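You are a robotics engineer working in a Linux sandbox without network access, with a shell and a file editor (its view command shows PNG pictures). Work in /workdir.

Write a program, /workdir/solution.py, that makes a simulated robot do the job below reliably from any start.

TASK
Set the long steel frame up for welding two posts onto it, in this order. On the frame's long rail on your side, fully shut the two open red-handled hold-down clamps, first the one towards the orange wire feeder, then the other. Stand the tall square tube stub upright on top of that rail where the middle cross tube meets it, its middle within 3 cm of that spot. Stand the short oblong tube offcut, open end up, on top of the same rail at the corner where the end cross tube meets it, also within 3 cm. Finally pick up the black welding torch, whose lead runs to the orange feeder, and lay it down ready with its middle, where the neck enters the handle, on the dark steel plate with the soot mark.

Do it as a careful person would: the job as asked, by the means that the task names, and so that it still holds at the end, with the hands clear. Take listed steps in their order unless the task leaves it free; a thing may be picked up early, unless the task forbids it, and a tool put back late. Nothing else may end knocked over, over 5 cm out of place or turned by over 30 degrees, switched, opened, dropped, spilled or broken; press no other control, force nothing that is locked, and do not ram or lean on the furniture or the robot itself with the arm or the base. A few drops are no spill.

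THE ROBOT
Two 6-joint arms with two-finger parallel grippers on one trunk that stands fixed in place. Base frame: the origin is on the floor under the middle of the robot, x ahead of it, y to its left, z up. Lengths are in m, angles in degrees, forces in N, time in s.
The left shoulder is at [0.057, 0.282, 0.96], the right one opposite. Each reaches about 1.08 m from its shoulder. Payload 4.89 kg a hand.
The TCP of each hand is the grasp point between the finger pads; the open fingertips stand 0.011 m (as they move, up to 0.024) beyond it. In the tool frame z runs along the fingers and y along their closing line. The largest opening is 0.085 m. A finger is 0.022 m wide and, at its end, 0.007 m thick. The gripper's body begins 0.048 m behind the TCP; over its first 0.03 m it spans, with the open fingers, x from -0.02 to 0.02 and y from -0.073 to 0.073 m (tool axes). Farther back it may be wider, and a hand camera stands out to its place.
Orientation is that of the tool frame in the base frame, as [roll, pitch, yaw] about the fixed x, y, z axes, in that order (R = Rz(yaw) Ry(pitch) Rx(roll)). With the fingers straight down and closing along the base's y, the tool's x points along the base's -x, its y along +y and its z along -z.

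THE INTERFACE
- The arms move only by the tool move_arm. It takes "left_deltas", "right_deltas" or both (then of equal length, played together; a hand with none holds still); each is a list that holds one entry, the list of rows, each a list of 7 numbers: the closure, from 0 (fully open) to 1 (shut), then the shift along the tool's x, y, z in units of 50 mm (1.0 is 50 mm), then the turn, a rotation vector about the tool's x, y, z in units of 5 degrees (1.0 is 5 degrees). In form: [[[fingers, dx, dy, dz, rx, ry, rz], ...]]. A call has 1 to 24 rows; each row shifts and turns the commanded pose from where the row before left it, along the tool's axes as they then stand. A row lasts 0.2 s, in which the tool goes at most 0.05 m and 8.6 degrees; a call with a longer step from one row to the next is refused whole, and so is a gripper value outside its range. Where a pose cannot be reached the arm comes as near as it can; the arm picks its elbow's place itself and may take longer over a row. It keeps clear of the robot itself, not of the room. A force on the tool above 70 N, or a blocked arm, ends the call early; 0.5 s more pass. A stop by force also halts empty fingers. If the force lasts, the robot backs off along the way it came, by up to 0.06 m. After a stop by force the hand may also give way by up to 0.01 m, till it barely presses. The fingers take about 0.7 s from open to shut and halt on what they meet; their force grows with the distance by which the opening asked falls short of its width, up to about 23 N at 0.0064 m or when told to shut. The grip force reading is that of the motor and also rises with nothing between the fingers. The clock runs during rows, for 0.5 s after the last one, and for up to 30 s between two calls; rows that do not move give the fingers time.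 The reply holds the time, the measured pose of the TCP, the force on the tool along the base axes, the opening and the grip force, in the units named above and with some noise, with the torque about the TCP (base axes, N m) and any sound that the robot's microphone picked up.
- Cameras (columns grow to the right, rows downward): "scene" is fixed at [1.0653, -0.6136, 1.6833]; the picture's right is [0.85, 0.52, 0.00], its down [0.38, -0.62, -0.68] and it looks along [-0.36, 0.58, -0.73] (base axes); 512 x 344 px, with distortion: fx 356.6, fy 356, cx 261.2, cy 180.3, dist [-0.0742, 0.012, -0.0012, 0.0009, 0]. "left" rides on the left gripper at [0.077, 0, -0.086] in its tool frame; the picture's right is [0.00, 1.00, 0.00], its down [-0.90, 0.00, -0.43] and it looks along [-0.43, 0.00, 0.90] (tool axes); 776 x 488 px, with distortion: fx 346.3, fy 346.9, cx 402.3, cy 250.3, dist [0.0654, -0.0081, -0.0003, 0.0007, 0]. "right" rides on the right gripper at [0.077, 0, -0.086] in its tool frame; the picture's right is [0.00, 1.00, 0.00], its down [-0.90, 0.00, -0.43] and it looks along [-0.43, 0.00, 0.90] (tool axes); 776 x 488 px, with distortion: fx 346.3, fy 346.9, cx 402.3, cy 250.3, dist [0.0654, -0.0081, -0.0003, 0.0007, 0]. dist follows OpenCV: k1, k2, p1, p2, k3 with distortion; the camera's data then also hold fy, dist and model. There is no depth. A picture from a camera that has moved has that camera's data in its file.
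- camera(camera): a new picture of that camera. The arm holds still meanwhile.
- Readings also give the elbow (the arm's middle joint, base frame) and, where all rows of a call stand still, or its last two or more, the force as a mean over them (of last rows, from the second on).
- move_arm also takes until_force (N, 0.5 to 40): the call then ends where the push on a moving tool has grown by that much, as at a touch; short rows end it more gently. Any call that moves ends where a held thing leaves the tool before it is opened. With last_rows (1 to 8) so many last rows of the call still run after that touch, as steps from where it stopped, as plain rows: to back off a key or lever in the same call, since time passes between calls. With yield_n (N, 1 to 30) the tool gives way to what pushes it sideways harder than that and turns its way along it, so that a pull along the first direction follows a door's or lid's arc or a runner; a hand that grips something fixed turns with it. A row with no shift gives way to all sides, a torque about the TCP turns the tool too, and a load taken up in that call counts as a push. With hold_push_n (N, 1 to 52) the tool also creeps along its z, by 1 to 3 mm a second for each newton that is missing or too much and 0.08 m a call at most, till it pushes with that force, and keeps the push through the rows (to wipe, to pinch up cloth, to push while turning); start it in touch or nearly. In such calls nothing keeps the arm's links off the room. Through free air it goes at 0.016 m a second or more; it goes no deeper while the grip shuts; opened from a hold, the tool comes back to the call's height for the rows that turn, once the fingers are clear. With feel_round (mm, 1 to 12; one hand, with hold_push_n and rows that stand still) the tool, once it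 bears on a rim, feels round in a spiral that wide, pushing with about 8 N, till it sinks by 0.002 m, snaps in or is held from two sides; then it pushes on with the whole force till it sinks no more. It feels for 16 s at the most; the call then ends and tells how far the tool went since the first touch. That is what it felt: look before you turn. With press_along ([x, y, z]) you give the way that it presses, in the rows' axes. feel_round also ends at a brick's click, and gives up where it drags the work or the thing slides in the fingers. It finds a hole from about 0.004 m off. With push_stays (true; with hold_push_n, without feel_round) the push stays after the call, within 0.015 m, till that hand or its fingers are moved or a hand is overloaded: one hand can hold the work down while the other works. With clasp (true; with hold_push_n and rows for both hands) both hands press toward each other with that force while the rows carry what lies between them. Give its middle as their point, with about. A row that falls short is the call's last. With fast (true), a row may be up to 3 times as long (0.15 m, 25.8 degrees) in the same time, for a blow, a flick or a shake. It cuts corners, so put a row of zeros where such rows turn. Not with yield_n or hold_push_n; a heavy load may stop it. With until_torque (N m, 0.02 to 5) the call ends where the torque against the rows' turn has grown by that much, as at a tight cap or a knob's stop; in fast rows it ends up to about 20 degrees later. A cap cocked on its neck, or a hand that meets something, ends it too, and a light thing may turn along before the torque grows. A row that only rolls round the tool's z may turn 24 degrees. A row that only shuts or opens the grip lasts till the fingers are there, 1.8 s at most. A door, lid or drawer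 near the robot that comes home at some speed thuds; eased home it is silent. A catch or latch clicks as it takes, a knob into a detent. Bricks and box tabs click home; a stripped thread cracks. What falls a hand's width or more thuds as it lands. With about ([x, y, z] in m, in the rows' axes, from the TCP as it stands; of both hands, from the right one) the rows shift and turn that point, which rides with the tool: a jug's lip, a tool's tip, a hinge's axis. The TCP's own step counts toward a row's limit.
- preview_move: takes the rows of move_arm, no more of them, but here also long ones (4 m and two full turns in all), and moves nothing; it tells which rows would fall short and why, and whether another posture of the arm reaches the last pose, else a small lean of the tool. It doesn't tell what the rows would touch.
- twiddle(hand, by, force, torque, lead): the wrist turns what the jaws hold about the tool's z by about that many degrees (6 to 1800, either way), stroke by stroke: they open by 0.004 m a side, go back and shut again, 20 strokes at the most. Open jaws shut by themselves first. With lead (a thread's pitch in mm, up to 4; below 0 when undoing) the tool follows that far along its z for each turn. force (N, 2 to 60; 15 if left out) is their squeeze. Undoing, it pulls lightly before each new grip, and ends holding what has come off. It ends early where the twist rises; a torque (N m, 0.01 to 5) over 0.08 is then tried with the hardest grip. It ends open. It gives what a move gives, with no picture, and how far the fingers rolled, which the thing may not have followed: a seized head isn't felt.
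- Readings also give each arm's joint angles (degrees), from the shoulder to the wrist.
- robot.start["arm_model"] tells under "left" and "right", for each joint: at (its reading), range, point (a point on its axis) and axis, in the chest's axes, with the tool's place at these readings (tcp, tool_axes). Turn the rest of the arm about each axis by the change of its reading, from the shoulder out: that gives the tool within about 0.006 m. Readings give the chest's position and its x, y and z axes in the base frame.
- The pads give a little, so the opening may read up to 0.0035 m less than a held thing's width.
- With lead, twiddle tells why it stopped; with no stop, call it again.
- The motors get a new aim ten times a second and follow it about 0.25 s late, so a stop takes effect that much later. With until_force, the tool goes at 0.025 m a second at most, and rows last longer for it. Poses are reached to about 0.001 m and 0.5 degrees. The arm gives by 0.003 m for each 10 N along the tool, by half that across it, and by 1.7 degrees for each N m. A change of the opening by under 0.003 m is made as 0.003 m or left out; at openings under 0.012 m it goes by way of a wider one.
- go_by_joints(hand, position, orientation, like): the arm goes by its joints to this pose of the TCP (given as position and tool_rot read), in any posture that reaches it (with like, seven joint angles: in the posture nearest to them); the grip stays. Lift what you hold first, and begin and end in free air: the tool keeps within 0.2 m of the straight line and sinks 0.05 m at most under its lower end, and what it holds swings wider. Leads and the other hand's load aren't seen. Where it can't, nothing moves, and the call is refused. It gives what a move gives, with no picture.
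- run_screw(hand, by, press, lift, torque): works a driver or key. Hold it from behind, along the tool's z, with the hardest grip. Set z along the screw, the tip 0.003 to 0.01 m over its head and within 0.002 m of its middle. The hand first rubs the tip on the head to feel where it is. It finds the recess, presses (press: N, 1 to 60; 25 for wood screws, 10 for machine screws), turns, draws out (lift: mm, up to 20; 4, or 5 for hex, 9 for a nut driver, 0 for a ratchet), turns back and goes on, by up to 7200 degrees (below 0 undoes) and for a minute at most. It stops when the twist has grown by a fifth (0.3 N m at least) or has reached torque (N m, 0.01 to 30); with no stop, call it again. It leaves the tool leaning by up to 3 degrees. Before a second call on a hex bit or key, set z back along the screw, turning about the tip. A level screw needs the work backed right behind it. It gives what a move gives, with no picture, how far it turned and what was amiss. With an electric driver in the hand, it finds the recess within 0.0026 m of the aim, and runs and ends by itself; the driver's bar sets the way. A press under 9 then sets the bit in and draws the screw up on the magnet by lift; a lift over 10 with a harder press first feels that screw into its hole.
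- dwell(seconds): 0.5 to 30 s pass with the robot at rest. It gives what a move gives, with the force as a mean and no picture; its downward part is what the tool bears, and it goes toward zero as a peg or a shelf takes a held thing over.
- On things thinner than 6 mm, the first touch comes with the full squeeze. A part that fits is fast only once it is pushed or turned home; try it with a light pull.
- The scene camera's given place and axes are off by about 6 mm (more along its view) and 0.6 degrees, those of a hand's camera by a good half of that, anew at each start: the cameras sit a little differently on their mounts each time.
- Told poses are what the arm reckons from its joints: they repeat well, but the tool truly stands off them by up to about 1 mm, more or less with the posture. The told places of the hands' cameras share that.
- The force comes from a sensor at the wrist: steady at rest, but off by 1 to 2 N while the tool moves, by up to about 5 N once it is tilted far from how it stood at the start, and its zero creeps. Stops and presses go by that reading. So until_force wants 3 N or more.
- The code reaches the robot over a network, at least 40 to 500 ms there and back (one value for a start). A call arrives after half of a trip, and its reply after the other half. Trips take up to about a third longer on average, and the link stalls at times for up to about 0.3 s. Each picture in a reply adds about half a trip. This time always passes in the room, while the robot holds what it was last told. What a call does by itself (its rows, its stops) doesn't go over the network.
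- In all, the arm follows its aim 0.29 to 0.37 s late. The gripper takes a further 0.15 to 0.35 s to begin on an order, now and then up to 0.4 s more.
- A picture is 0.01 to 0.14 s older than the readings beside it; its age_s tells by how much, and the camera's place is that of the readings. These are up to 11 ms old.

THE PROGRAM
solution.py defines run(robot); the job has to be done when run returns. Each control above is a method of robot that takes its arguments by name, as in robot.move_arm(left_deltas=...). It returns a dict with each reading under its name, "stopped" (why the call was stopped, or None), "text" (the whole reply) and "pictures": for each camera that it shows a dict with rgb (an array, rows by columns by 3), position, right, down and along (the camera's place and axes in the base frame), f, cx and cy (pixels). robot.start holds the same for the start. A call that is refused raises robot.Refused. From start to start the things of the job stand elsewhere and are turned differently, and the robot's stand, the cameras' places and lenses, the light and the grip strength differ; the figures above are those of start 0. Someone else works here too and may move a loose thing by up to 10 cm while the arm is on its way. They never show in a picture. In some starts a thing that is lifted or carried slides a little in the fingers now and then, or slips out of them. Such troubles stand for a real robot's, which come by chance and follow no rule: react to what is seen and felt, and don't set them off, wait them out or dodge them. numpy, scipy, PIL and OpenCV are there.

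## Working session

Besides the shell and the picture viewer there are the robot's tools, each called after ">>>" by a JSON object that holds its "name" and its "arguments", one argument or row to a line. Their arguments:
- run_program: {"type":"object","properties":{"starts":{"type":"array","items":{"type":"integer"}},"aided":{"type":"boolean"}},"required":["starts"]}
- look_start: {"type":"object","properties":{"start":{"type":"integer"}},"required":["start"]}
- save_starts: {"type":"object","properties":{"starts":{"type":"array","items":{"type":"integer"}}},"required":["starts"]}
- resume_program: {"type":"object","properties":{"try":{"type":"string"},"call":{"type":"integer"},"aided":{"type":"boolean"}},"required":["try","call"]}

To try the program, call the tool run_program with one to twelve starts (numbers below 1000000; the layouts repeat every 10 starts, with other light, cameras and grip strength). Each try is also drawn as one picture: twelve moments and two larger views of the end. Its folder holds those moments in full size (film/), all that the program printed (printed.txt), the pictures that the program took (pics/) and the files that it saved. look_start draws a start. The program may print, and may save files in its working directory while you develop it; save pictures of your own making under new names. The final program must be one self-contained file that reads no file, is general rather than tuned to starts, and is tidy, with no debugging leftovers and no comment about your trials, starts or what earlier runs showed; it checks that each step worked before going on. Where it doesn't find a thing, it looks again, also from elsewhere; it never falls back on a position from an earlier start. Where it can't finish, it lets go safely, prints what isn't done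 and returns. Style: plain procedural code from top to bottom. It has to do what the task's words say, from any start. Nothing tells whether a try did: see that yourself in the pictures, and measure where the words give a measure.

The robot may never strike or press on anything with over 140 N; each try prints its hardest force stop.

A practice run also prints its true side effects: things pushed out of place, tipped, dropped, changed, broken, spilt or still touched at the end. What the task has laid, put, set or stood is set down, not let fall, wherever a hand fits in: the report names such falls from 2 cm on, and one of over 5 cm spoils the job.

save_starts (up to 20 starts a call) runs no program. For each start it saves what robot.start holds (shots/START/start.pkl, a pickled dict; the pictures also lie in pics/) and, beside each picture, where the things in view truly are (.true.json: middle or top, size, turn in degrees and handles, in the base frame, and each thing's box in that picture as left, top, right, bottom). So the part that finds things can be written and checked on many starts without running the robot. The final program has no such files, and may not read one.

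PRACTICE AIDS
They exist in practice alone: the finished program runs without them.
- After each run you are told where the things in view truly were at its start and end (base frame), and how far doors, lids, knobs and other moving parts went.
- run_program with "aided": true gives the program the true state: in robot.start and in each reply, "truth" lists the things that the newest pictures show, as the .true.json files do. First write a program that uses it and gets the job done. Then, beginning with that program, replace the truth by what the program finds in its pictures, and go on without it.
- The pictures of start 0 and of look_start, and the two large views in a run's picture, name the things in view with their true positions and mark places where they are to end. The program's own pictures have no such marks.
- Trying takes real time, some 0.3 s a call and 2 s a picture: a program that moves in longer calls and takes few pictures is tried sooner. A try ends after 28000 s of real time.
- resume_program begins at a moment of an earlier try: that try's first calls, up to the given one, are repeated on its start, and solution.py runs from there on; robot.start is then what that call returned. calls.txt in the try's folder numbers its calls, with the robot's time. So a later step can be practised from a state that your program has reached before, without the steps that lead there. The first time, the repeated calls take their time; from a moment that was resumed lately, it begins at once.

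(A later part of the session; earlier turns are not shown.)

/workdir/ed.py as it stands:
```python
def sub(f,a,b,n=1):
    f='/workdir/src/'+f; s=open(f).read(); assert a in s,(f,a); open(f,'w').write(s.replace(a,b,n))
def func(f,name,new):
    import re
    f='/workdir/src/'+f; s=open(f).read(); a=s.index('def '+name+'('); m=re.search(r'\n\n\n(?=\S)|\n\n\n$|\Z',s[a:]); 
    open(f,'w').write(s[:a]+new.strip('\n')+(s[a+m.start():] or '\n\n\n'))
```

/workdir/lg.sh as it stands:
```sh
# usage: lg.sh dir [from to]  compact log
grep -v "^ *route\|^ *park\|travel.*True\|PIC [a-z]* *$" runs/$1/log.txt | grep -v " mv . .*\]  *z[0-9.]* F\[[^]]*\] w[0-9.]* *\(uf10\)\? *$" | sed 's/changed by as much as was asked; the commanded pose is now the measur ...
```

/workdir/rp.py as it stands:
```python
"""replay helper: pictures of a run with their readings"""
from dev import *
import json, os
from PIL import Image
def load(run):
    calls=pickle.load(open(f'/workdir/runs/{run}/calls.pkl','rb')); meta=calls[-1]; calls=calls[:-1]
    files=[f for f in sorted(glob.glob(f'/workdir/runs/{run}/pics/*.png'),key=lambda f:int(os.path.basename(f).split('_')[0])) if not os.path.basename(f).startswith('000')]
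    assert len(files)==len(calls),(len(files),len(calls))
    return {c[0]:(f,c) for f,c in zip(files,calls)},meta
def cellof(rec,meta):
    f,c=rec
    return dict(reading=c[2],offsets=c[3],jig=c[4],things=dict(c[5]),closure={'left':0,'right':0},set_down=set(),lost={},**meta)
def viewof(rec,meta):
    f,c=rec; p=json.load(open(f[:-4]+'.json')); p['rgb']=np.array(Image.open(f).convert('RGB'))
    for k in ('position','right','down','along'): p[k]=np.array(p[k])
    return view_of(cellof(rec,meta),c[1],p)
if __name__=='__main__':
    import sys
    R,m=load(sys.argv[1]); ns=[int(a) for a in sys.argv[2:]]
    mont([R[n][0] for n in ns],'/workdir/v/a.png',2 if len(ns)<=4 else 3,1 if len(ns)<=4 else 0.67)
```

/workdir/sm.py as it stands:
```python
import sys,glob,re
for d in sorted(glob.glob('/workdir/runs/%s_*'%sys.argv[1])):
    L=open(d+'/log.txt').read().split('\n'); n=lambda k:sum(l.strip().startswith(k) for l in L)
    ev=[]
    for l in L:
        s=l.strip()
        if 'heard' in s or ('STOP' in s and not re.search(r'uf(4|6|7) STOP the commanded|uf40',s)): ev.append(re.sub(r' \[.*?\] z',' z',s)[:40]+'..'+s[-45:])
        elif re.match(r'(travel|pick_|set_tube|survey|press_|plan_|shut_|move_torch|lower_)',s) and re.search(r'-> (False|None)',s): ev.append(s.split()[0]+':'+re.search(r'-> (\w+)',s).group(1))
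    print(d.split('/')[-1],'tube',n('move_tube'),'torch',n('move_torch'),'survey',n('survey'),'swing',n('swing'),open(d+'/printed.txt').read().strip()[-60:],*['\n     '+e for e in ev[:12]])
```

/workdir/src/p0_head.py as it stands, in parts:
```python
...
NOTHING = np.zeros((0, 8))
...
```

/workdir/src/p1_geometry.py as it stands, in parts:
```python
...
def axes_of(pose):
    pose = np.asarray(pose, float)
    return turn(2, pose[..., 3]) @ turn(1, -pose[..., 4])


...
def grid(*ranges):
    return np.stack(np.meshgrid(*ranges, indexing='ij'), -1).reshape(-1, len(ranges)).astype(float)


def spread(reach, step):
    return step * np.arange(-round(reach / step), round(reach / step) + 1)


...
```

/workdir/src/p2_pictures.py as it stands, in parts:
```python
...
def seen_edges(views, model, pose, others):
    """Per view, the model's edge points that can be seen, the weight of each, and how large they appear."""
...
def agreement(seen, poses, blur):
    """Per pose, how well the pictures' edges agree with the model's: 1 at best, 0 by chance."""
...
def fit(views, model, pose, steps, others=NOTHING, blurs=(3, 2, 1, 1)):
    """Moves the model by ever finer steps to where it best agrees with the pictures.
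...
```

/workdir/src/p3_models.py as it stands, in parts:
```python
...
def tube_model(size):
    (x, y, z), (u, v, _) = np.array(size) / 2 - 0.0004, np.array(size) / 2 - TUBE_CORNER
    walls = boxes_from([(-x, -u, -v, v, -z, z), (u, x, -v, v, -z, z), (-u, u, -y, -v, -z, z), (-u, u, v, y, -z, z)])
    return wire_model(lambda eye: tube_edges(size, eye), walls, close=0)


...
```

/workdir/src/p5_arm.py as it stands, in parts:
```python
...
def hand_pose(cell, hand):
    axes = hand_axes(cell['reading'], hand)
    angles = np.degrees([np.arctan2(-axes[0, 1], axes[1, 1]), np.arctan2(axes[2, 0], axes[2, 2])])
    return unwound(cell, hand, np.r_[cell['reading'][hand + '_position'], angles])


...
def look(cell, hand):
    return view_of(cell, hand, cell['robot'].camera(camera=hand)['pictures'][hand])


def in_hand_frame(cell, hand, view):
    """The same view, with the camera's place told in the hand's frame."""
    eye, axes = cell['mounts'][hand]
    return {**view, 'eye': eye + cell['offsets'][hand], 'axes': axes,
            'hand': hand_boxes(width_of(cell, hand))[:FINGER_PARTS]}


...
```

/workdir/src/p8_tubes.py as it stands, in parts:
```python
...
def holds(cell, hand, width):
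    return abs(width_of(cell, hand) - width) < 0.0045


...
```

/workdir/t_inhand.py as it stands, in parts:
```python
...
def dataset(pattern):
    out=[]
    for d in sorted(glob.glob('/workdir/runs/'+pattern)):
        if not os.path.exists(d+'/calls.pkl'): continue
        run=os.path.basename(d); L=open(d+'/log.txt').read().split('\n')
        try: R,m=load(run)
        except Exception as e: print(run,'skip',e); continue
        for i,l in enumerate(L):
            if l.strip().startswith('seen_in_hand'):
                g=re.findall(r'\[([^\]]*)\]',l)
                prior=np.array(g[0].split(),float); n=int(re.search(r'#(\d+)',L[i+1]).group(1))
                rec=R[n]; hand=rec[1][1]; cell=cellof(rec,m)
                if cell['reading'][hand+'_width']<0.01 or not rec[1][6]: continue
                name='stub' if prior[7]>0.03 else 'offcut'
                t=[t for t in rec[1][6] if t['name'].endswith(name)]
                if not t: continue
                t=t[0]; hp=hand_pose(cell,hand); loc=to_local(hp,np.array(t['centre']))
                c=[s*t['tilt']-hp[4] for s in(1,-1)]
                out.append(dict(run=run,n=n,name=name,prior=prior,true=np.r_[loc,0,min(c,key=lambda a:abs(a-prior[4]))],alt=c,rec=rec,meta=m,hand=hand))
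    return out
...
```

>>> {"name": "run_program", "arguments": {
  "starts": [50,54,55,56,57,58,59,60,61,62],
  "aided": true
}}

```text
start 50: the program ran to its end; ended at 588 s after 232 calls; force stops 0; side effects: none; picture: runs/014_start50/film.png
truly, at the start (base frame, m): plain rail near clamp middle [0.807, 0.197, 0.984], turned to 62.0 degrees (shut 0.0, open 62.0); plain rail far clamp middle [0.811, -0.284, 0.984], turned to 62.0 degrees (shut 0.0, open 62.0); square tube stub middle [0.653, -0.445, 0.8], turned 85.0 degrees; part-welded steel frame middle [0.999, -0.256, 0.91], turned 180.0 degrees; tube offcut middle [0.656, -0.139, 0.777], turned -135.0 degrees; black welding torch middle [0.707, 0.364, 0.773], turned 44.0 degrees; wide test plate middle [0.716, 0.01, 0.762], turned -115.0 degrees; orange wire feeder volts dial middle [0.368, 0.742, 0.94], turned to -0.0 degrees (shut -50.0, open 55.0); orange wire feeder wire speed dial middle [0.368, 0.837, 0.94], turned to -0.0 degrees (shut -50.0, open 55.0); orange wire feeder trigger mode switch middle [0.368, 0.74, 0.872], turned to -35.0 degrees (shut -35.0, open 35.0); orange wire feeder inch key middle [0.362, 0.803, 0.875], slid to -0.0 (shut 0.0, open 0.004); orange wire feeder gas test key middle [0.362, 0.851, 0.875], slid to -0.0 (shut 0.0, open 0.004); new gas nozzle middle [0.45, 0.665, 0.8], turned 180.0 degrees; plain rail far clamp bar middle [0.84, -0.284, 0.996], turned to 90.0 degrees (shut 0.0, open 90.0); nozzle peg middle [0.45, 0.665, 0.78], turned 180.0 degrees
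truly, at the end (base frame, m): plain rail near clamp middle [0.787, 0.197, 0.962], turned to -0.0 degrees (shut 0.0, open 62.0); plain rail far clamp middle [0.791, -0.284, 0.962], turned to -0.0 degrees (shut 0.0, open 62.0); square tube stub middle [0.891, -0.048, 0.98], turned 90.0 degrees; part-welded steel frame middle [0.999, -0.256, 0.91], turned 180.0 degrees; tube offcut middle [0.895, 0.47, 0.957], turned -90.0 degrees; black welding torch middle [0.751, 0.032, 0.772], turned 46.0 degrees; wide test plate middle [0.716, 0.01, 0.762], turned -115.0 degrees; orange wire feeder volts dial middle [0.368, 0.742, 0.94], turned to -0.0 degrees (shut -50.0, open 55.0)
truly, parts that move: plain rail near clamp turns from 0 (shut) to 62 (open) degrees: 62 at the start, -0 to 62 on the way, -0 at the end; plain rail far clamp turns from 0 (shut) to 62 (open) degrees: 62 at the start, -0 to 62 on the way, -0 at the end; orange wire feeder volts dial turns from -50 (shut) to 55 (open) degrees: -0 at the start, -0 to -0 on the way, -0 at the end; orange wire feeder wire speed dial turns from -50 (shut) to 55 (open) degrees: -0 at the start, -0 to -0 on the way, -0 at the end; orange wire feeder trigger mode switch turns from -35 (shut) to 35 (open) degrees: -35 at the start, -35 to -35 on the way, -35 at the end; orange wire feeder inch key slides from 0 (shut) to 4 (open) mm: -0 at the start, -0 to -0 on the way, -0 at the end; orange wire feeder gas test key slides from 0 (shut) to 4 (open) mm: -0 at the start, -0 to -0 on the way, -0 at the end; plain rail far clamp bar turns from 0 (shut) to 90 (open) degrees: 90 at the start, 0 to 90 on the way, 0 at the end
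All steps are done.

start 54: the program ran to its end; ended at 375 s after 152 calls; force stops 2, the hardest at 70 N; side effects: none; picture: runs/014_start54/film.png
truly, at the start (base frame, m): plain rail near clamp middle [0.857, 0.197, 0.984], turned to 62.0 degrees (shut 0.0, open 62.0); plain rail far clamp middle [0.861, -0.284, 0.984], turned to 62.0 degrees (shut 0.0, open 62.0); square tube stub middle [0.792, -0.466, 0.8], turned -61.0 degrees; part-welded steel frame middle [1.049, -0.255, 0.91], turned -180.0 degrees; tube offcut middle [0.758, -0.151, 0.777], turned -58.0 degrees; black welding torch middle [0.757, 0.364, 0.773], turned 44.0 degrees; wide test plate middle [0.784, 0.002, 0.762], turned 177.0 degrees; orange wire feeder volts dial middle [0.417, 0.742, 0.94], turned to -0.0 degrees (shut -50.0, open 55.0); new gas nozzle middle [0.5, 0.665, 0.8], turned -180.0 degrees
truly, at the end (base frame, m): plain rail near clamp middle [0.837, 0.197, 0.962], turned to -0.0 degrees (shut 0.0, open 62.0); plain rail far clamp middle [0.841, -0.284, 0.962], turned to -0.0 degrees (shut 0.0, open 62.0); square tube stub middle [0.943, -0.045, 0.98], turned -89.0 degrees; part-welded steel frame middle [1.049, -0.256, 0.91], turned -180.0 degrees; tube offcut middle [0.946, 0.471, 0.957], turned -90.0 degrees; black welding torch middle [0.811, 0.027, 0.772], turned 46.0 degrees; wide test plate middle [0.784, 0.002, 0.762], turned 177.0 degrees; orange wire feeder volts dial middle [0.417, 0.742, 0.94], turned to -0.0 degrees (shut -50.0, open 55.0)
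truly, parts that move: plain rail near clamp turns from 0 (shut) to 62 (open) degrees: 62 at the start, -0 to 62 on the way, -0 at the end; plain rail far clamp turns from 0 (shut) to 62 (open) degrees: 62 at the start, -0 to 62 on the way, -0 at the end; orange wire feeder volts dial turns from -50 (shut) to 55 (open) degrees: -0 at the start, -0 to -0 on the way, -0 at the end; plain rail near clamp bar turns from 0 (shut) to 90 (open) degrees: 90 at the start, 0 to 90 on the way, 0 at the end; plain rail far clamp bar turns from 0 (shut) to 90 (open) degrees: 90 at the start, 0 to 90 on the way, 0 at the end; cross tube clamp bar turns from 0 (shut) to 90 (open) degrees: 0 at the start, 0 to 0 on the way, 0 at the end; end tube clamp turns from 0 (shut) to 62 (open) degrees: -0 at the start, -0 to -0 on the way, -0 at the end; cross tube clamp turns from 0 (shut) to 62 (open) degrees: -0 at the start, -0 to -0 on the way, -0 at the end
All steps are done.

start 55: the program ran to its end; ended at 359 s after 151 calls; force stops 1, the hardest at 70 N; side effects: none; picture: runs/014_start55/film.png
truly, at the start (base frame, m): plain rail near clamp middle [0.907, 0.197, 0.984], turned to 62.0 degrees (shut 0.0, open 62.0); plain rail far clamp middle [0.911, -0.284, 0.984], turned to 62.0 degrees (shut 0.0, open 62.0); square tube stub middle [0.832, -0.284, 0.8], turned -71.0 degrees; part-welded steel frame middle [1.099, -0.255, 0.91], turned -180.0 degrees; tube offcut middle [0.759, -0.165, 0.777], turned -131.0 degrees; black welding torch middle [0.807, 0.364, 0.773], turned 44.0 degrees; wide test plate middle [0.815, 0.031, 0.762], turned -177.0 degrees
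truly, at the end (base frame, m): plain rail near clamp middle [0.887, 0.197, 0.962], turned to -0.0 degrees (shut 0.0, open 62.0); plain rail far clamp middle [0.891, -0.284, 0.962], turned to -0.0 degrees (shut 0.0, open 62.0); square tube stub middle [0.995, -0.051, 0.98], turned -91.0 degrees; part-welded steel frame middle [1.099, -0.256, 0.91], turned -180.0 degrees; tube offcut middle [0.999, 0.466, 0.957], turned -91.0 degrees; black welding torch middle [0.845, 0.053, 0.772], turned 46.0 degrees; wide test plate middle [0.815, 0.031, 0.762], turned -177.0 degrees; orange wire feeder volts dial middle [0.467, 0.742, 0.94], turned to -0.0 degrees (shut -50.0, open 55.0); orange wire feeder trigger mode switch middle [0.467, 0.74, 0.872], turned to -35.0 degrees (shut -35.0, open 35.0)
truly, parts that move: plain rail near clamp turns from 0 (shut) to 62 (open) degrees: 62 at the start, -0 to 62 on the way, -0 at the end; plain rail far clamp turns from 0 (shut) to 62 (open) degrees: 62 at the start, -0 to 62 on the way, -0 at the end; plain rail near clamp bar turns from 0 (shut) to 90 (open) degrees: 90 at the start, 0 to 90 on the way, 0 at the end; plain rail far clamp bar turns from 0 (shut) to 90 (open) degrees: 90 at the start, 0 to 90 on the way, 0 at the end; orange wire feeder volts dial turns from -50 (shut) to 55 (open) degrees: -0 at the start, -0 to -0 on the way, -0 at the end; orange wire feeder trigger mode switch turns from -35 (shut) to 35 (open) degrees: -35 at the start, -35 to -35 on the way, -35 at the end; end tube clamp turns from 0 (shut) to 62 (open) degrees: -0 at the start, -0 to -0 on the way, -0 at the end; end tube clamp bar turns from 0 (shut) to 90 (open) degrees: 0 at the start, 0 to 0 on the way, 0 at the end
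All steps are done.

start 56: the program ran to its end; ended at 386 s after 151 calls; force stops 2, the hardest at 70 N; side effects: none; picture: runs/014_start56/film.png
truly, at the start (base frame, m): plain rail near clamp middle [0.807, 0.197, 0.984], turned to 62.0 degrees (shut 0.0, open 62.0); plain rail far clamp middle [0.811, -0.284, 0.984], turned to 62.0 degrees (shut 0.0, open 62.0); square tube stub middle [0.616, -0.447, 0.8], turned 148.0 degrees; part-welded steel frame middle [0.999, -0.256, 0.91], turned 180.0 degrees; tube offcut middle [0.737, -0.152, 0.777], turned -99.0 degrees; black welding torch middle [0.707, 0.364, 0.773], turned 44.0 degrees; wide test plate middle [0.745, -0.032, 0.762], turned -115.0 degrees; plain rail near clamp bar middle [0.837, 0.197, 0.996], turned to 90.0 degrees (shut 0.0, open 90.0); plain rail far clamp bar middle [0.84, -0.284, 0.996], turned to 90.0 degrees (shut 0.0, open 90.0); used gas nozzle middle [0.74, 0.179, 0.774], turned 44.0 degrees
truly, at the end (base frame, m): plain rail near clamp middle [0.787, 0.197, 0.962], turned to -0.0 degrees (shut 0.0, open 62.0); plain rail far clamp middle [0.791, -0.284, 0.962], turned to -0.0 degrees (shut 0.0, open 62.0); square tube stub middle [0.892, -0.05, 0.98], turned 180.0 degrees; part-welded steel frame middle [0.999, -0.256, 0.91], turned 180.0 degrees; tube offcut middle [0.894, 0.466, 0.957], turned -90.0 degrees; black welding torch middle [0.775, -0.01, 0.772], turned 47.0 degrees; wide test plate middle [0.745, -0.032, 0.762], turned -115.0 degrees; orange wire feeder volts dial middle [0.368, 0.742, 0.94], turned to -0.0 degrees (shut -50.0, open 55.0)
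truly, parts that move: plain rail near clamp turns from 0 (shut) to 62 (open) degrees: 62 at the start, -0 to 62 on the way, -0 at the end; plain rail far clamp turns from 0 (shut) to 62 (open) degrees: 62 at the start, -0 to 62 on the way, -0 at the end; plain rail near clamp bar turns from 0 (shut) to 90 (open) degrees: 90 at the start, 0 to 90 on the way, 0 at the end; plain rail far clamp bar turns from 0 (shut) to 90 (open) degrees: 90 at the start, 0 to 90 on the way, 0 at the end; cross tube clamp bar turns from 0 (shut) to 90 (open) degrees: 0 at the start, 0 to 0 on the way, 0 at the end; cross tube clamp turns from 0 (shut) to 62 (open) degrees: -0 at the start, -0 to -0 on the way, -0 at the end; end tube clamp turns from 0 (shut) to 62 (open) degrees: -0 at the start, -0 to -0 on the way, -0 at the end; end tube clamp bar turns from 0 (shut) to 90 (open) degrees: 0 at the start, 0 to 0 on the way, 0 at the end
All steps are done.

start 57: the program ran to its end; ended at 352 s after 151 calls; force stops 2, the hardest at 70 N; side effects: none; picture: runs/014_start57/film.png
truly, at the start (base frame, m): plain rail near clamp middle [0.807, 0.197, 0.984], turned to 62.0 degrees (shut 0.0, open 62.0); plain rail far clamp middle [0.811, -0.284, 0.984], turned to 62.0 degrees (shut 0.0, open 62.0); square tube stub middle [0.697, -0.483, 0.8], turned -98.0 degrees; part-welded steel frame middle [0.999, -0.256, 0.91], turned 180.0 degrees; tube offcut middle [0.655, -0.188, 0.777], turned -154.0 degrees; black welding torch middle [0.707, 0.364, 0.773], turned 44.0 degrees; wide test plate middle [0.758, -0.156, 0.762], turned -99.0 degrees; plain rail near clamp bar middle [0.837, 0.197, 0.996], turned to 90.0 degrees (shut 0.0, open 90.0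); plain rail far clamp bar middle [0.84, -0.284, 0.996], turned to 90.0 degrees (shut 0.0, open 90.0); used gas nozzle middle [0.74, 0.179, 0.774], turned 44.0 degrees; black welding torch trigger middle [0.688, 0.436, 0.775], slid to -0.0 (shut 0.0, open 0.004); end tube clamp middle [1.02, 0.361, 0.962], turned to -0.0 degrees (shut 0.0, open 62.0)
truly, at the end (base frame, m): plain rail near clamp middle [0.787, 0.197, 0.962], turned to -0.0 degrees (shut 0.0, open 62.0); plain rail far clamp middle [0.791, -0.284, 0.962], turned to -0.0 degrees (shut 0.0, open 62.0); square tube stub middle [0.897, -0.052, 0.98], turned -90.0 degrees; part-welded steel frame middle [0.999, -0.256, 0.91], turned 180.0 degrees; tube offcut middle [0.893, 0.466, 0.957], turned -90.0 degrees; black welding torch middle [0.79, -0.14, 0.772], turned 39.0 degrees; wide test plate middle [0.758, -0.156, 0.762], turned -99.0 degrees; orange wire feeder volts dial middle [0.368, 0.742, 0.94], turned to -0.0 degrees (shut -50.0, open 55.0)
truly, parts that move: plain rail near clamp turns from 0 (shut) to 62 (open) degrees: 62 at the start, -0 to 62 on the way, -0 at the end; plain rail far clamp turns from 0 (shut) to 62 (open) degrees: 62 at the start, -0 to 62 on the way, -0 at the end; plain rail near clamp bar turns from 0 (shut) to 90 (open) degrees: 90 at the start, 0 to 90 on the way, 0 at the end; plain rail far clamp bar turns from 0 (shut) to 90 (open) degrees: 90 at the start, 0 to 90 on the way, 0 at the end; black welding torch trigger slides from 0 (shut) to 4 (open) mm: -0 at the start, -0 to -0 on the way, -0 at the end; end tube clamp turns from 0 (shut) to 62 (open) degrees: -0 at the start, -0 to -0 on the way, -0 at the end; cross tube clamp bar turns from 0 (shut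) to 90 (open) degrees: 0 at the start, 0 to 0 on the way, 0 at the end; cross tube clamp turns from 0 (shut) to 62 (open) degrees: -0 at the start, -0 to -0 on the way, -0 at the end
All steps are done.

start 58: the program ran to its end; ended at 505 s after 207 calls; force stops 0; side effects: none; picture: runs/014_start58/film.png
truly, at the start (base frame, m): plain rail near clamp middle [0.907, 0.197, 0.984], turned to 62.0 degrees (shut 0.0, open 62.0); plain rail far clamp middle [0.911, -0.284, 0.984], turned to 62.0 degrees (shut 0.0, open 62.0); square tube stub middle [0.823, -0.361, 0.8], turned 97.0 degrees; part-welded steel frame middle [1.099, -0.256, 0.91], turned 180.0 degrees; tube offcut middle [0.834, -0.148, 0.777], turned 117.0 degrees; black welding torch middle [0.807, 0.364, 0.773], turned 44.0 degrees; wide test plate middle [0.825, 0.077, 0.762], turned 0.0 degrees; plain rail near clamp bar middle [0.937, 0.197, 0.996], turned to 90.0 degrees (shut 0.0, open 90.0)
truly, at the end (base frame, m): plain rail near clamp middle [0.887, 0.197, 0.962], turned to -0.0 degrees (shut 0.0, open 62.0); plain rail far clamp middle [0.891, -0.284, 0.962], turned to -0.0 degrees (shut 0.0, open 62.0); square tube stub middle [0.992, -0.051, 0.98], turned 90.0 degrees; part-welded steel frame middle [1.099, -0.256, 0.91], turned 180.0 degrees; tube offcut middle [0.993, 0.466, 0.957], turned 90.0 degrees; black welding torch middle [0.855, 0.096, 0.772], turned 46.0 degrees; wide test plate middle [0.825, 0.077, 0.762], turned 0.0 degrees; orange wire feeder volts dial middle [0.468, 0.742, 0.94], turned to -0.0 degrees (shut -50.0, open 55.0); orange wire feeder trigger mode switch middle [0.468, 0.74, 0.872], turned to -35.0 degrees (shut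 -35.0, open 35.0)
truly, parts that move: plain rail near clamp turns from 0 (shut) to 62 (open) degrees: 62 at the start, -0 to 62 on the way, -0 at the end; plain rail far clamp turns from 0 (shut) to 62 (open) degrees: 62 at the start, -0 to 62 on the way, -0 at the end; plain rail near clamp bar turns from 0 (shut) to 90 (open) degrees: 90 at the start, 0 to 90 on the way, 0 at the end; plain rail far clamp bar turns from 0 (shut) to 90 (open) degrees: 90 at the start, 0 to 90 on the way, 0 at the end; orange wire feeder volts dial turns from -50 (shut) to 55 (open) degrees: -0 at the start, -0 to -0 on the way, -0 at the end; orange wire feeder trigger mode switch turns from -35 (shut) to 35 (open) degrees: -35 at the start, -35 to -35 on the way, -35 at the end; end tube clamp turns from 0 (shut) to 62 (open) degrees: -0 at the start, -0 to -0 on the way, -0 at the end; end tube clamp bar turns from 0 (shut) to 90 (open) degrees: 0 at the start, 0 to 0 on the way, 0 at the end
All steps are done.

start 59: the program ran to its end; ended at 477 s after 179 calls; force stops 0; side effects: none; picture: runs/014_start59/film.png
truly, at the start (base frame, m): plain rail near clamp middle [0.857, 0.197, 0.984], turned to 62.0 degrees (shut 0.0, open 62.0); plain rail far clamp middle [0.861, -0.284, 0.984], turned to 62.0 degrees (shut 0.0, open 62.0); square tube stub middle [0.786, -0.339, 0.8], turned -63.0 degrees; part-welded steel frame middle [1.049, -0.256, 0.91], turned 180.0 degrees; tube offcut middle [0.81, -0.13, 0.777], turned 131.0 degrees; black welding torch middle [0.757, 0.364, 0.773], turned 44.0 degrees; wide test plate middle [0.689, -0.002, 0.762], turned -85.0 degrees; plain rail near clamp bar middle [0.887, 0.197, 0.996], turned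 to 90.0 degrees (shut 0.0, open 90.0); plain rail far clamp bar middle [0.89, -0.284, 0.996], turned to 90.0 degrees (shut 0.0, open 90.0); black welding torch trigger middle [0.738, 0.436, 0.775], slid to -0.0 (shut 0.0, open 0.004)
truly, at the end (base frame, m): plain rail near clamp middle [0.837, 0.197, 0.962], turned to -0.0 degrees (shut 0.0, open 62.0); plain rail far clamp middle [0.841, -0.284, 0.962], turned to -0.0 degrees (shut 0.0, open 62.0); square tube stub middle [0.946, -0.048, 0.98], turned -91.0 degrees; part-welded steel frame middle [1.049, -0.256, 0.91], turned 180.0 degrees; tube offcut middle [0.946, 0.468, 0.957], turned 179.0 degrees; black welding torch middle [0.722, 0.02, 0.772], turned 44.0 degrees; wide test plate middle [0.689, -0.002, 0.762], turned -85.0 degrees; orange wire feeder volts dial middle [0.418, 0.742, 0.94], turned to -0.0 degrees (shut -50.0, open 55.0); orange wire feeder trigger mode switch middle [0.418, 0.74, 0.872], turned to -35.0 degrees (shut -35.0, open 35.0)
truly, parts that move: plain rail near clamp turns from 0 (shut) to 62 (open) degrees: 62 at the start, -0 to 62 on the way, -0 at the end; plain rail far clamp turns from 0 (shut) to 62 (open) degrees: 62 at the start, -0 to 62 on the way, -0 at the end; plain rail near clamp bar turns from 0 (shut) to 90 (open) degrees: 90 at the start, 0 to 90 on the way, 0 at the end; plain rail far clamp bar turns from 0 (shut) to 90 (open) degrees: 90 at the start, 0 to 90 on the way, 0 at the end; black welding torch trigger slides from 0 (shut) to 4 (open) mm: -0 at the start, -0 to -0 on the way, -0 at the end; cross tube clamp bar turns from 0 (shut) to 90 (open) degrees: 0 at the start, 0 to 0 on the way, 0 at the end; end tube clamp turns from 0 (shut) to 62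 (open) degrees: -0 at the start, -0 to -0 on the way, -0 at the end; orange wire feeder volts dial turns from -50 (shut) to 55 (open) degrees: -0 at the start, -0 to -0 on the way, -0 at the end
All steps are done.

start 60: the program ran to its end; ended at 360 s after 151 calls; force stops 1, the hardest at 70 N; side effects: none; picture: runs/014_start60/film.png
truly, at the start (base frame, m): plain rail near clamp middle [0.807, 0.197, 0.984], turned to 62.0 degrees (shut 0.0, open 62.0); plain rail far clamp middle [0.811, -0.284, 0.984], turned to 62.0 degrees (shut 0.0, open 62.0); square tube stub middle [0.653, -0.445, 0.8], turned 85.0 degrees; part-welded steel frame middle [0.999, -0.255, 0.91], turned -180.0 degrees; tube offcut middle [0.656, -0.139, 0.777], turned -135.0 degrees; black welding torch middle [0.707, 0.364, 0.773], turned 44.0 degrees; wide test plate middle [0.716, 0.01, 0.762], turned -115.0 degrees; plain rail near clamp bar middle [0.837, 0.197, 0.996], turned to 90.0 degrees (shut 0.0, open 90.0); used gas nozzle middle [0.739, 0.179, 0.774], turned 44.0 degrees; black welding torch trigger middle [0.688, 0.437, 0.775], slid to -0.0 (shut 0.0, open 0.004)
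truly, at the end (base frame, m): plain rail near clamp middle [0.787, 0.197, 0.962], turned to -0.0 degrees (shut 0.0, open 62.0); plain rail far clamp middle [0.791, -0.284, 0.962], turned to -0.0 degrees (shut 0.0, open 62.0); square tube stub middle [0.895, -0.049, 0.98], turned 91.0 degrees; part-welded steel frame middle [0.999, -0.256, 0.91], turned -180.0 degrees; tube offcut middle [0.893, 0.469, 0.957], turned -90.0 degrees; black welding torch middle [0.746, 0.032, 0.772], turned 47.0 degrees; wide test plate middle [0.716, 0.01, 0.762], turned -115.0 degrees; orange wire feeder volts dial middle [0.367, 0.742, 0.94], turned to -0.0 degrees (shut -50.0, open 55.0)
truly, parts that move: plain rail near clamp turns from 0 (shut) to 62 (open) degrees: 62 at the start, -0 to 62 on the way, -0 at the end; plain rail far clamp turns from 0 (shut) to 62 (open) degrees: 62 at the start, -0 to 62 on the way, -0 at the end; plain rail near clamp bar turns from 0 (shut) to 90 (open) degrees: 90 at the start, 0 to 90 on the way, 0 at the end; black welding torch trigger slides from 0 (shut) to 4 (open) mm: -0 at the start, -0 to -0 on the way, -0 at the end; cross tube clamp bar turns from 0 (shut) to 90 (open) degrees: 0 at the start, 0 to 0 on the way, 0 at the end; plain rail far clamp bar turns from 0 (shut) to 90 (open) degrees: 90 at the start, 0 to 90 on the way, 0 at the end; cross tube clamp turns from 0 (shut) to 62 (open) degrees: -0 at the start, -0 to -0 on the way, -0 at the end; end tube clamp turns from 0 (shut) to 62 (open) degrees: -0 at the start, -0 to -0 on the way, -0 at the end
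All steps are done.

start 61: the program ran to its end; ended at 360 s after 150 calls; force stops 1, the hardest at 70 N; side effects: none; picture: runs/014_start61/film.png
truly, at the start (base frame, m): plain rail near clamp middle [0.807, 0.197, 0.984], turned to 62.0 degrees (shut 0.0, open 62.0); plain rail far clamp middle [0.811, -0.284, 0.984], turned to 62.0 degrees (shut 0.0, open 62.0); square tube stub middle [0.617, -0.602, 0.8], turned 18.0 degrees; part-welded steel frame middle [0.999, -0.256, 0.91], turned 180.0 degrees; tube offcut middle [0.742, -0.128, 0.777], turned 165.0 degrees; black welding torch middle [0.707, 0.364, 0.773], turned 44.0 degrees; wide test plate middle [0.74, 0.019, 0.762], turned -60.0 degrees; plain rail near clamp bar middle [0.837, 0.197, 0.996], turned to 90.0 degrees (shut 0.0, open 90.0); plain rail far clamp bar middle [0.84, -0.284, 0.996], turned to 90.0 degrees (shut 0.0, open 90.0)
truly, at the end (base frame, m): plain rail near clamp middle [0.787, 0.197, 0.962], turned to -0.0 degrees (shut 0.0, open 62.0); plain rail far clamp middle [0.791, -0.284, 0.962], turned to -0.0 degrees (shut 0.0, open 62.0); square tube stub middle [0.895, -0.051, 0.98], turned 90.0 degrees; part-welded steel frame middle [0.999, -0.256, 0.91], turned 180.0 degrees; tube offcut middle [0.898, 0.468, 0.957], turned 179.0 degrees; black welding torch middle [0.772, 0.043, 0.772], turned 47.0 degrees; wide test plate middle [0.74, 0.019, 0.762], turned -60.0 degrees; orange wire feeder volts dial middle [0.368, 0.742, 0.94], turned to -0.0 degrees (shut -50.0, open 55.0)
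truly, parts that move: plain rail near clamp turns from 0 (shut) to 62 (open) degrees: 62 at the start, -0 to 62 on the way, -0 at the end; plain rail far clamp turns from 0 (shut) to 62 (open) degrees: 62 at the start, -0 to 62 on the way, -0 at the end; plain rail near clamp bar turns from 0 (shut) to 90 (open) degrees: 90 at the start, 0 to 90 on the way, 0 at the end; plain rail far clamp bar turns from 0 (shut) to 90 (open) degrees: 90 at the start, 0 to 90 on the way, 0 at the end; cross tube clamp bar turns from 0 (shut) to 90 (open) degrees: 0 at the start, 0 to 0 on the way, 0 at the end; cross tube clamp turns from 0 (shut) to 62 (open) degrees: -0 at the start, -0 to -0 on the way, -0 at the end; end tube clamp turns from 0 (shut) to 62 (open) degrees: -0 at the start, -0 to -0 on the way, -0 at the end; end tube clamp bar turns from 0 (shut) to 90 (open) degrees: 0 at the start, 0 to 0 on the way, 0 at the end
All steps are done.

start 62: the program ran to its end; ended at 351 s after 152 calls; force stops 1, the hardest at 70 N; side effects: none; picture: runs/014_start62/film.png
truly, at the start (base frame, m): plain rail near clamp middle [0.907, 0.147, 0.984], turned to 62.0 degrees (shut 0.0, open 62.0); plain rail far clamp middle [0.911, -0.334, 0.984], turned to 62.0 degrees (shut 0.0, open 62.0); square tube stub middle [0.838, -0.648, 0.8], turned -131.0 degrees; part-welded steel frame middle [1.099, -0.306, 0.91], turned 180.0 degrees; tube offcut middle [0.822, -0.241, 0.777], turned 71.0 degrees; black welding torch middle [0.807, 0.314, 0.773], turned 44.0 degrees; wide test plate middle [0.776, -0.017, 0.762], turned 161.0 degrees; new gas nozzle middle [0.55, 0.615, 0.8], turned 180.0 degrees; nozzle peg middle [0.55, 0.615, 0.78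], turned 180.0 degrees
truly, at the end (base frame, m): plain rail near clamp middle [0.887, 0.147, 0.962], turned to -0.0 degrees (shut 0.0, open 62.0); plain rail far clamp middle [0.891, -0.334, 0.962], turned to -0.0 degrees (shut 0.0, open 62.0); square tube stub middle [0.992, -0.098, 0.98], turned -91.0 degrees; part-welded steel frame middle [1.099, -0.306, 0.91], turned 180.0 degrees; tube offcut middle [0.995, 0.42, 0.957], turned 90.0 degrees; black welding torch middle [0.806, 0.003, 0.772], turned 44.0 degrees; wide test plate middle [0.776, -0.017, 0.762], turned 161.0 degrees
truly, parts that move: plain rail near clamp turns from 0 (shut) to 62 (open) degrees: 62 at the start, -0 to 62 on the way, -0 at the end; plain rail far clamp turns from 0 (shut) to 62 (open) degrees: 62 at the start, -0 to 62 on the way, -0 at the end; plain rail near clamp bar turns from 0 (shut) to 90 (open) degrees: 90 at the start, 0 to 90 on the way, 0 at the end; black welding torch trigger slides from 0 (shut) to 4 (open) mm: -0 at the start, -0 to -0 on the way, -0 at the end; plain rail far clamp bar turns from 0 (shut) to 90 (open) degrees: 90 at the start, 0 to 90 on the way, 0 at the end; end tube clamp turns from 0 (shut) to 62 (open) degrees: -0 at the start, -0 to -0 on the way, -0 at the end; end tube clamp bar turns from 0 (shut) to 90 (open) degrees: 0 at the start, 0 to 0 on the way, 0 at the end; cross tube clamp bar turns from 0 (shut) to 90 (open) degrees: 0 at the start, 0 to 0 on the way, 0 at the end
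All steps are done.
```

```bash
cd /workdir && python sm.py 014 | cut -c1-120
```

```text
014_start50 tube 4 torch 1 survey 5 swing 2 All steps are done. 
     set_tube_down:False 
     travel:False 
     #81 mv r t191 z0.9429 F[0.8, 0.7, -0.4] ..l; the commanded pose is now the measured one 
     set_tube_down:False 
     set_tube_down:False 
     set_tube_down:False 
     lower_anywhere:None 
     #153 mv l t385 z0.7992 F[0.3, -0.2, 1.1].. the row's line, as far along as the tool got
014_start54 tube 2 torch 1 survey 3 swing 2 All steps are done.
014_start55 tube 2 torch 1 survey 3 swing 2 All steps are done.
014_start56 tube 2 torch 1 survey 3 swing 2 All steps are done.
014_start57 tube 2 torch 1 survey 3 swing 2 All steps are done.
014_start58 tube 4 torch 1 survey 5 swing 2 All steps are done. 
     pick_tube:None 
     set_tube_down:False 
     set_tube_down:False 
     lower_anywhere:None 
     #128 mv l t316 z0.8046 F[0.5, 1.6, -0.7].. the row's line, as far along as the tool got
014_start59 tube 3 torch 1 survey 4 swing 2 All steps are done. 
     set_tube_down:False 
     travel:False 
     #101 mv l t260 z0.8779 F[-0.6, -1.3, 1.0.. pose is now the measured one ['heard: thud'] 
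     set_tube_down:False
014_start60 tube 2 torch 1 survey 3 swing 2 All steps are done.
014_start61 tube 2 torch 1 survey 3 swing 2 All steps are done.
014_start62 tube 2 torch 1 survey 3 swing 2 All steps are done.
```

```bash
cd /workdir && W=165 sh lg.sh 014_start58 | sed -n '/stand_tube/,/lay_torch/p' | grep -v "^ *#.* PIC.*stub.*offcut" | sed 's/ .030 .015 .018//g; s/ .015 .030 .018//g' | sed -n '1,12p;/stand_tube offcut/,$p' | head -42; echo ====;  W=165 sh lg.sh 014_start50 | sed -n '/stand_tube offcut/,/lay_torch/p' | sed 's/ .030 .015 .018//g; s/ .015 .030 .018//g' | sed -n '10,26p'
```

```text
 stand_tube stub -> True 10s
  plan_tube stub -> (right [.823 -.363 .800 8 0] [-.012 0 -.013 0 -52] .070) 3s
  move_tube -> None 7s
   pick_tube stub right [.823 -.363 .800 8 0] [-.012 0 -.013 0 -52] .070 -> [.825 -.361 .800 6 0] 2s
    #73 PIC right stub[.823, -.361, .8]/97.0/0 in hand [-.011 .005 -.103 8 52]
    search -> ([.825 -.362 .800 5 0] .702 124.972)
    #75 PIC right stub[.823, -.361, .8]/97.0/0 in hand [-.013 .001 -.057 5 52]
    search -> ([.825 -.361 .800 9 0] .649 99.824)
    #77 PIC right stub[.823, -.361, .8]/97.0/0 in hand [-.014 .001 -.012 9 52]
    search -> ([.825 -.361 .800 6 0] .596 76.965)
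   seen_in_hand right [-.012 0 -.013 0 -52] -> [-.012 0 -.013 0 -52]
    #80 PIC right stub[.823, -.362, .86]/99.0/0 in hand [-.014 0 -.011 9 52]
 stand_tube offcut -> True 64s
  plan_tube offcut -> (left [.834 -.151 .777 297 0] [.000 0 -.012 0 -36] .085) 3s
  move_tube -> None
   pick_tube offcut left [.834 -.151 .777 297 0] [.000 0 -.012 0 -36] .085 -> None
    #92 PIC left offcut[.785, -.114, .777]/121.0/0 in hand [-.043 -.027 -.069 -63 36]
    search -> ([.816 -.154 .773 303 0] .188 176.266)
  survey (offcut) -> True 21s{torch:[.771 .313 .759 -87 0] plate:[.824 .074 .761 .493 0 .075 .045 .002] stub:[.992 -.052 .979 362 0] offcut:[.785 -.117 .777 120 0 .0
   search -> ([.992 -.052 .979 362 0] .629 354.794)
  plan_tube offcut -> (left [.785 -.117 .777 390 0] [.000 0 -.018 0 -36] .070) 3s
  move_tube -> None 8s
   pick_tube offcut left [.785 -.117 .777 390 0] [.000 0 -.018 0 -36] .070 -> [.786 -.114 .777 390 0]
    #110 PIC left offcut[.785, -.114, .777]/121.0/0 in hand [.005 0 -.108 30 36]
    search -> ([.791 -.111 .775 390 0] .895 9.016)
    #112 PIC left offcut[.785, -.114, .777]/121.0/0 in hand [-.004 .001 -.059 30 36]
    search -> ([.788 -.113 .777 390 0] .907 103.642)
    #114 PIC left offcut[.785, -.114, .777]/121.0/0 in hand [-.002 0 -.017 30 36]
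    search -> ([.786 -.114 .779 390 0] .789 9.209)
   seen_in_hand left [.000 0 -.018 0 -36] -> [.000 0 -.018 0 -36]
    #117 PIC left offcut[.785, -.114, .837]/12.0/0 in hand [-.003 0 -.016 30 36]
    search -> ([-.001 0 -.018 0 -36] .776 9.609)
    search -> ([-.001 0 -.018 0 -36] .776 9.609)
    search -> ([-.001 0 -.018 0 -36] .806 89.506)
   set_tube_down offcut left [.000 0 -.018 0 -36] -> False 5s
    seen_in_hand left [.000 0 -.018 0 -36] -> [.000 0 -.018 0 -36]
     #121 PIC left offcut[.991, .467, .984]/9.0/4 in hand [-.006 0 -.021 .182 36]
     search -> ([-.005 0 -.024 0 -36] .616 94.296)
     search -> ([.033 0 -.022 0 -36] .658 82.456)
     search -> ([.035 0 -.026 0 -39] .738 81.489)
    #122 mv l t298 [.985 .466 .980] z.9801 F[1.0, 1.3, -1.0] w.0299 uf4 STOP  
    seen_in_hand left [.000 0 -.018 0 -36] -> [.026 0 -.012 0 -36]
====
    search -> ([.658 -.142 .776 316 0] .762 88.064)
   seen_in_hand left [.000 0 -.018 0 -36] -> [.000 0 -.018 0 -36]
    #129 PIC left offcut[.656, -.139, .837]/-135.0/0 in hand [-.001 .001 -.016 -44 36]
    search -> ([.000 0 -.018 0 -36] .838 87.848)
    search -> ([.000 0 -.018 0 -36] .838 87.848)
    search -> ([.000 -.001 -.028 0 -48] .850 82.085)
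   set_tube_down offcut left [.000 0 -.018 0 -36] -> False 11s
    seen_in_hand left [.000 0 -.018 0 -36] -> [.036 0 -.023 0 -36]
     #134 PIC left offcut[.895, .469, .985]/-9.0/3 in hand [-.005 .001 -.022 -.083 36]
     search -> ([-.005 0 -.024 0 -36] .613 91.704)
     search -> ([.036 0 -.023 0 -36] .694 81.964)
     search -> ([-.005 -.001 -.040 0 -53] .799 81.577)
    seen_in_hand left [.036 0 -.023 0 -36] -> [.036 0 -.023 0 -36]
     #136 PIC left offcut[.864, .471, .969]/-9.0/3 in hand [-.004 .001 -.021 .017 36]
     search -> ([.033 0 -.020 0 -36] .727 82.119)
     search -> ([.033 0 -.020 0 -36] .727 82.119)
     search -> ([.032 0 -.019 0 -37] .773 82.043)
```

```bash
cd /workdir && cat > e.py <<'EOF'
from ed import *
func('p2_pictures.py','search','''
def search(views, model, pose, shifts, steps, others=NOTHING, costs=0):
    """Like fit, but begun from the best of many shifts of the pose, each of which may have a cost."""
    scores = agreement(seen_edges(views, model, pose, others), pose + shifts, 2) - costs
    return fit(views, model, pose + shifts[scores.argmax()], steps, others, blurs=(2, 1, 1))
''')
func('p8_tubes.py','seen_in_hand','''
def seen_in_hand(cell, hand, held):
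    """How the tube really sits in the fingers. One view leaves that open, so small slides downward count as likeliest."""
    if not holds(cell, hand, 2 * held[6]):
        return held
    view, down = {**in_hand_frame(cell, hand, look(cell, hand)), 'hand': NOTHING}, -axes_of(hand_pose(cell, hand))[2]
    shifts = grid(spread(0.032, 0.002), [0], spread(0.032, 0.002), [0], spread(30, 2))
    aside = shifts[:, :3] - (shifts[:, :3] @ down).clip(0)[:, None] * down
    costs = 3 * np.linalg.norm(shifts[:, :3], axis=1) + 6 * np.linalg.norm(aside, axis=1) + 0.007 * abs(shifts[:, 4])
    pose, score, _ = search([view], tube_model(2 * held[5:]), held[:5], shifts, (0.001, 0.0005, 0.001, 0, 0), costs=costs)
    return np.r_[pose * [1, 0, 1, 0, 1], held[5:]] if score > 0.4 else held
''')
EOF
python e.py && cat > t_inhand3.py <<'EOF'
import t_inhand, dev
from t_inhand import *
import sys,time
if not os.path.exists('v/inhand3.pkl') or len(sys.argv)>1:
    D=dataset('01[0-9]_*')
    picks={}
    for d in D:
        L=open(f"runs/{d['run']}/log.txt").read().split('\n'); i=[k for k,l in enumerate(L) if l.strip().startswith('#%d PIC'%d['n'])][0]
        l=[l for l in L[:i] if l.strip().startswith('pick_tube')][-1]
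        d['pick']=np.array(re.findall(r'\[([^\]]*)\]',l)[1].split(),float)
        d['true'][4]=min(d['alt']+[a+k for a in d['alt'] for k in(180,-180)],key=lambda a:abs(a-d['pick'][4]))
    pickle.dump(D,open('v/inhand3.pkl','wb'))
D=pickle.load(open('v/inhand3.pkl','rb')); E=[]
for d in D:
    cell=cellof(d['rec'],d['meta']); v=viewof(d['rec'],d['meta']); dev.G['look']=lambda c,h:v
    r=dev.G['seen_in_hand'](cell,d['hand'],d['pick'].copy())
    e=np.r_[(r-np.r_[d['true'],0,0,0])[[0,2]]*1e3,r[4]-d['true'][4]]; s=np.r_[(d['true']-d['pick'][:5])[[0,2]]*1e3,d['true'][4]-d['pick'][4]]; E.append(e)
    if abs(e).max()>4.5 or np.hypot(*s[:2])>5: print(d['run'],d['name'],d['n'],'slid',s.round(),'err',e.round())
E=np.array(E); print(len(E),E.mean(0),E.std(0),abs(E).max(0))
EOF
time python t_inhand3.py 1
```

```text
Traceback (most recent call last):
  File "/workdir/t_inhand3.py", line 5, in <module>
    D=dataset('01[0-9]_*')
  File "/workdir/t_inhand.py", line 13, in dataset
    prior=np.array(g[0].split(),float); n=int(re.search(r'#(\d+)',L[i+1]).group(1))
                                              ^^^^^^^^^^^^^^^^^^^^^^^^^^^^^^^^^
AttributeError: 'NoneType' object has no attribute 'group'

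real	0m0.385s
user	0m0.410s
sys	0m0.060s
```

```bash
cd /workdir && sed -i "s/if l.strip().startswith('seen_in_hand'):/if l.strip().startswith('seen_in_hand') and 'PIC' in L[i+1]:/" t_inhand.py && time python t_inhand3.py 1
```

```text
010_start32 stub 81 slid [-1.  3.  0.] err [ 1. -3. -6.]
011_start31 stub 108 slid [-2.  2. -0.] err [ 2. -5.  0.]
011_start38 offcut 102 slid [-1.  2.  0.] err [ 3. -5. -0.]
011_start38 offcut 104 slid [-1.  2.  0.] err [ 1. -5. -8.]
011_start39 stub 135 slid [2. 1. 0.] err [  4. -14.  -0.]
011_start42 stub 80 slid [-1.  1. -0.] err [ 1. -2. -6.]
011_start42 stub 83 slid [-1.  1. -0.] err [ 1. -3. -6.]
011_start42 offcut 104 slid [-9. -7.  5.] err [ 1. -2. -1.]
011_start42 offcut 106 slid [-10.  -7.   5.] err [ 1. -4. -1.]
011_start42 offcut 108 slid [-10.  -8.   6.] err [ 2. -4.  0.]
011_start42 offcut 110 slid [-10.  -8.   6.] err [ 1. -3. -2.]
012_start39 offcut 104 slid [-2.  1. -0.] err [ 3. -6. -8.]
012_start39 offcut 113 slid [-4. -2. -1.] err [ 3. -8. -9.]
013_start45 offcut 104 slid [-2.  5. -0.] err [ 1. -3. -2.]
013_start45 offcut 106 slid [-2.  5.  0.] err [ 1. -3. -0.]
013_start47 offcut 104 slid [-5.  1. -2.] err [-1. -2.  4.]
013_start47 offcut 106 slid [-5.  1. -2.] err [ 1. -4.  4.]
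013_start47 offcut 109 slid [-5.  1.  3.] err [ 1. -3. -1.]
013_start47 offcut 111 slid [-5.  1.  2.] err [ 1. -3. -0.]
013_start49 offcut 100 slid [-2.  5. -0.] err [  2.  -7. -10.]
013_start49 offcut 107 slid [-2.  5. -1.] err [ 2. -4.  1.]
013_start50 stub 125 slid [0. 2. 0.] err [ 2. -5. -0.]
013_start50 stub 126 slid [0. 2. 0.] err [ 2. -5. -0.]
013_start50 stub 127 slid [0. 2. 0.] err [ 2. -5. -0.]
013_start50 stub 128 slid [0. 2. 0.] err [ 2. -5. -0.]
013_start50 stub 129 slid [0. 2. 0.] err [ 2. -5. -0.]
013_start50 stub 161 slid [-1.  4.  0.] err [ 2. -5. -0.]
013_start50 stub 162 slid [-1.  4.  0.] err [ 2. -5. -0.]
013_start50 stub 165 slid [-1.  3. -0.] err [ 1. -5.  0.]
013_start50 stub 167 slid [-1.  4. -0.] err [ 2. -5. -2.]
013_start50 stub 180 slid [-3.  7. -0.] err [ 2. -6.  0.]
013_start50 stub 181 slid [-3.  7. -0.] err [ 2. -6.  0.]
013_start50 stub 182 slid [-3.  7. -0.] err [ 2. -6.  0.]
013_start50 stub 183 slid [-3.  7. -0.] err [ 2. -6.  0.]
013_start50 stub 184 slid [-3.  7. -0.] err [ 2. -6.  0.]
013_start50 stub 186 slid [-3.  6.  0.] err [ 2. -5.  0.]
013_start50 stub 188 slid [-3.  6. -0.] err [  6. -10.   0.]
013_start50 stub 201 slid [-4.  2.  2.] err [-0. -6. -2.]
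013_start50 stub 202 slid [-4.  2.  2.] err [-0. -6. -2.]
013_start50 stub 203 slid [-4.  2.  2.] err [-0. -6. -2.]
013_start50 stub 204 slid [-4.  2.  2.] err [-0. -6. -2.]
013_start50 stub 205 slid [-4.  2.  2.] err [-0. -6. -2.]
013_start50 stub 236 slid [-1.  4. -0.] err [ 2. -6.  0.]
013_start50 stub 238 slid [-1.  4. -0.] err [ 2. -6.  0.]
013_start50 stub 239 slid [-1.  4. -0.] err [ 2. -6.  0.]
014_start50 stub 109 slid [-1.  6. -0.] err [ 1. -1. -2.]
014_start50 stub 112 slid [-1.  6.  0.] err [ 1. -0.  0.]
014_start50 stub 114 slid [-1.  6. -0.] err [-0. -0.  0.]
014_start50 offcut 134 slid [-5. -4. -3.] err [ 2. -3.  5.]
014_start50 offcut 136 slid [-4. -3. -3.] err [ 1. -4.  5.]
014_start50 offcut 138 slid [-5. -4.  3.] err [ 2. -3. -1.]
014_start50 offcut 141 slid [-5. -3. -3.] err [ 1. -4.  5.]
014_start50 offcut 143 slid [-5. -3. -3.] err [ 1. -4.  5.]
014_start50 offcut 146 slid [-5. -4.  3.] err [ 1. -3. -1.]
014_start50 offcut 148 slid [-5. -4. -3.] err [ 1. -3.  5.]
014_start50 offcut 180 slid [-1.  4. -0.] err [  2. -13. -12.]
014_start50 offcut 185 slid [-1.  4. -0.] err [ 3. -5.  0.]
014_start57 offcut 99 slid [-3.  3. -0.] err [  1. -11. -12.]
014_start57 offcut 106 slid [-2.  3. -0.] err [  0. -11. -12.]
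014_start58 offcut 121 slid [-6. -3.  4.] err [ 2. -3.  0.]
014_start58 offcut 123 slid [-5. -4.  4.] err [ 1. -2. -2.]
014_start59 offcut 100 slid [-3.  2.  0.] err [  2.  -7. -10.]
014_start60 offcut 104 slid [-2.  4.  1.] err [ 2. -5. -1.]
275 [ 0.8754 -2.4989 -0.602 ] [1.1696 2.1297 2.2674] [ 6.3048 14.134  12.    ]
real	5m4.047s
user	4m51.032s
sys	0m20.197s
```

```bash
cd /workdir && python - <<'EOF'
from ed import *
sub('p8_tubes.py',"spread(30, 2))","spread(27, 3))")
sub('p8_tubes.py',"costs = 3 * np.linalg.norm(shifts[:, :3], axis=1) + 6 * np.linalg.norm(aside, axis=1) + 0.007 * abs(shifts[:, 4])","costs = 4 * np.linalg.norm(shifts[:, :3], axis=1) + 6 * np.linalg.norm(aside, axis=1) + 0.014 * abs(shifts[:, 4])")
sub('../t_inhand3.py',"if abs(e).max()>4.5 or np.hypot(*s[:2])>5:","if abs(e).max()>6.5 or np.hypot(*s[:2])>9:")
EOF
time python t_inhand3.py
```

```text
011_start39 stub 135 slid [2. 1. 0.] err [  4. -14.  -0.]
011_start42 offcut 104 slid [-9. -7.  5.] err [ 2. -3.  1.]
011_start42 offcut 106 slid [-10.  -7.   5.] err [ 2. -6.  1.]
011_start42 offcut 108 slid [-10.  -8.   6.] err [ 2. -4.  0.]
011_start42 offcut 110 slid [-10.  -8.   6.] err [ 2. -5.  0.]
013_start50 stub 167 slid [-1.  4. -0.] err [ 5. -9.  0.]
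013_start50 stub 188 slid [-3.  6. -0.] err [  6. -10.   0.]
275 [ 0.9872 -2.418   0.0016] [1.1207 1.931  1.3803] [ 6.3048 14.134   6.    ]
real	3m9.038s
user	2m59.749s
sys	0m13.148s
```

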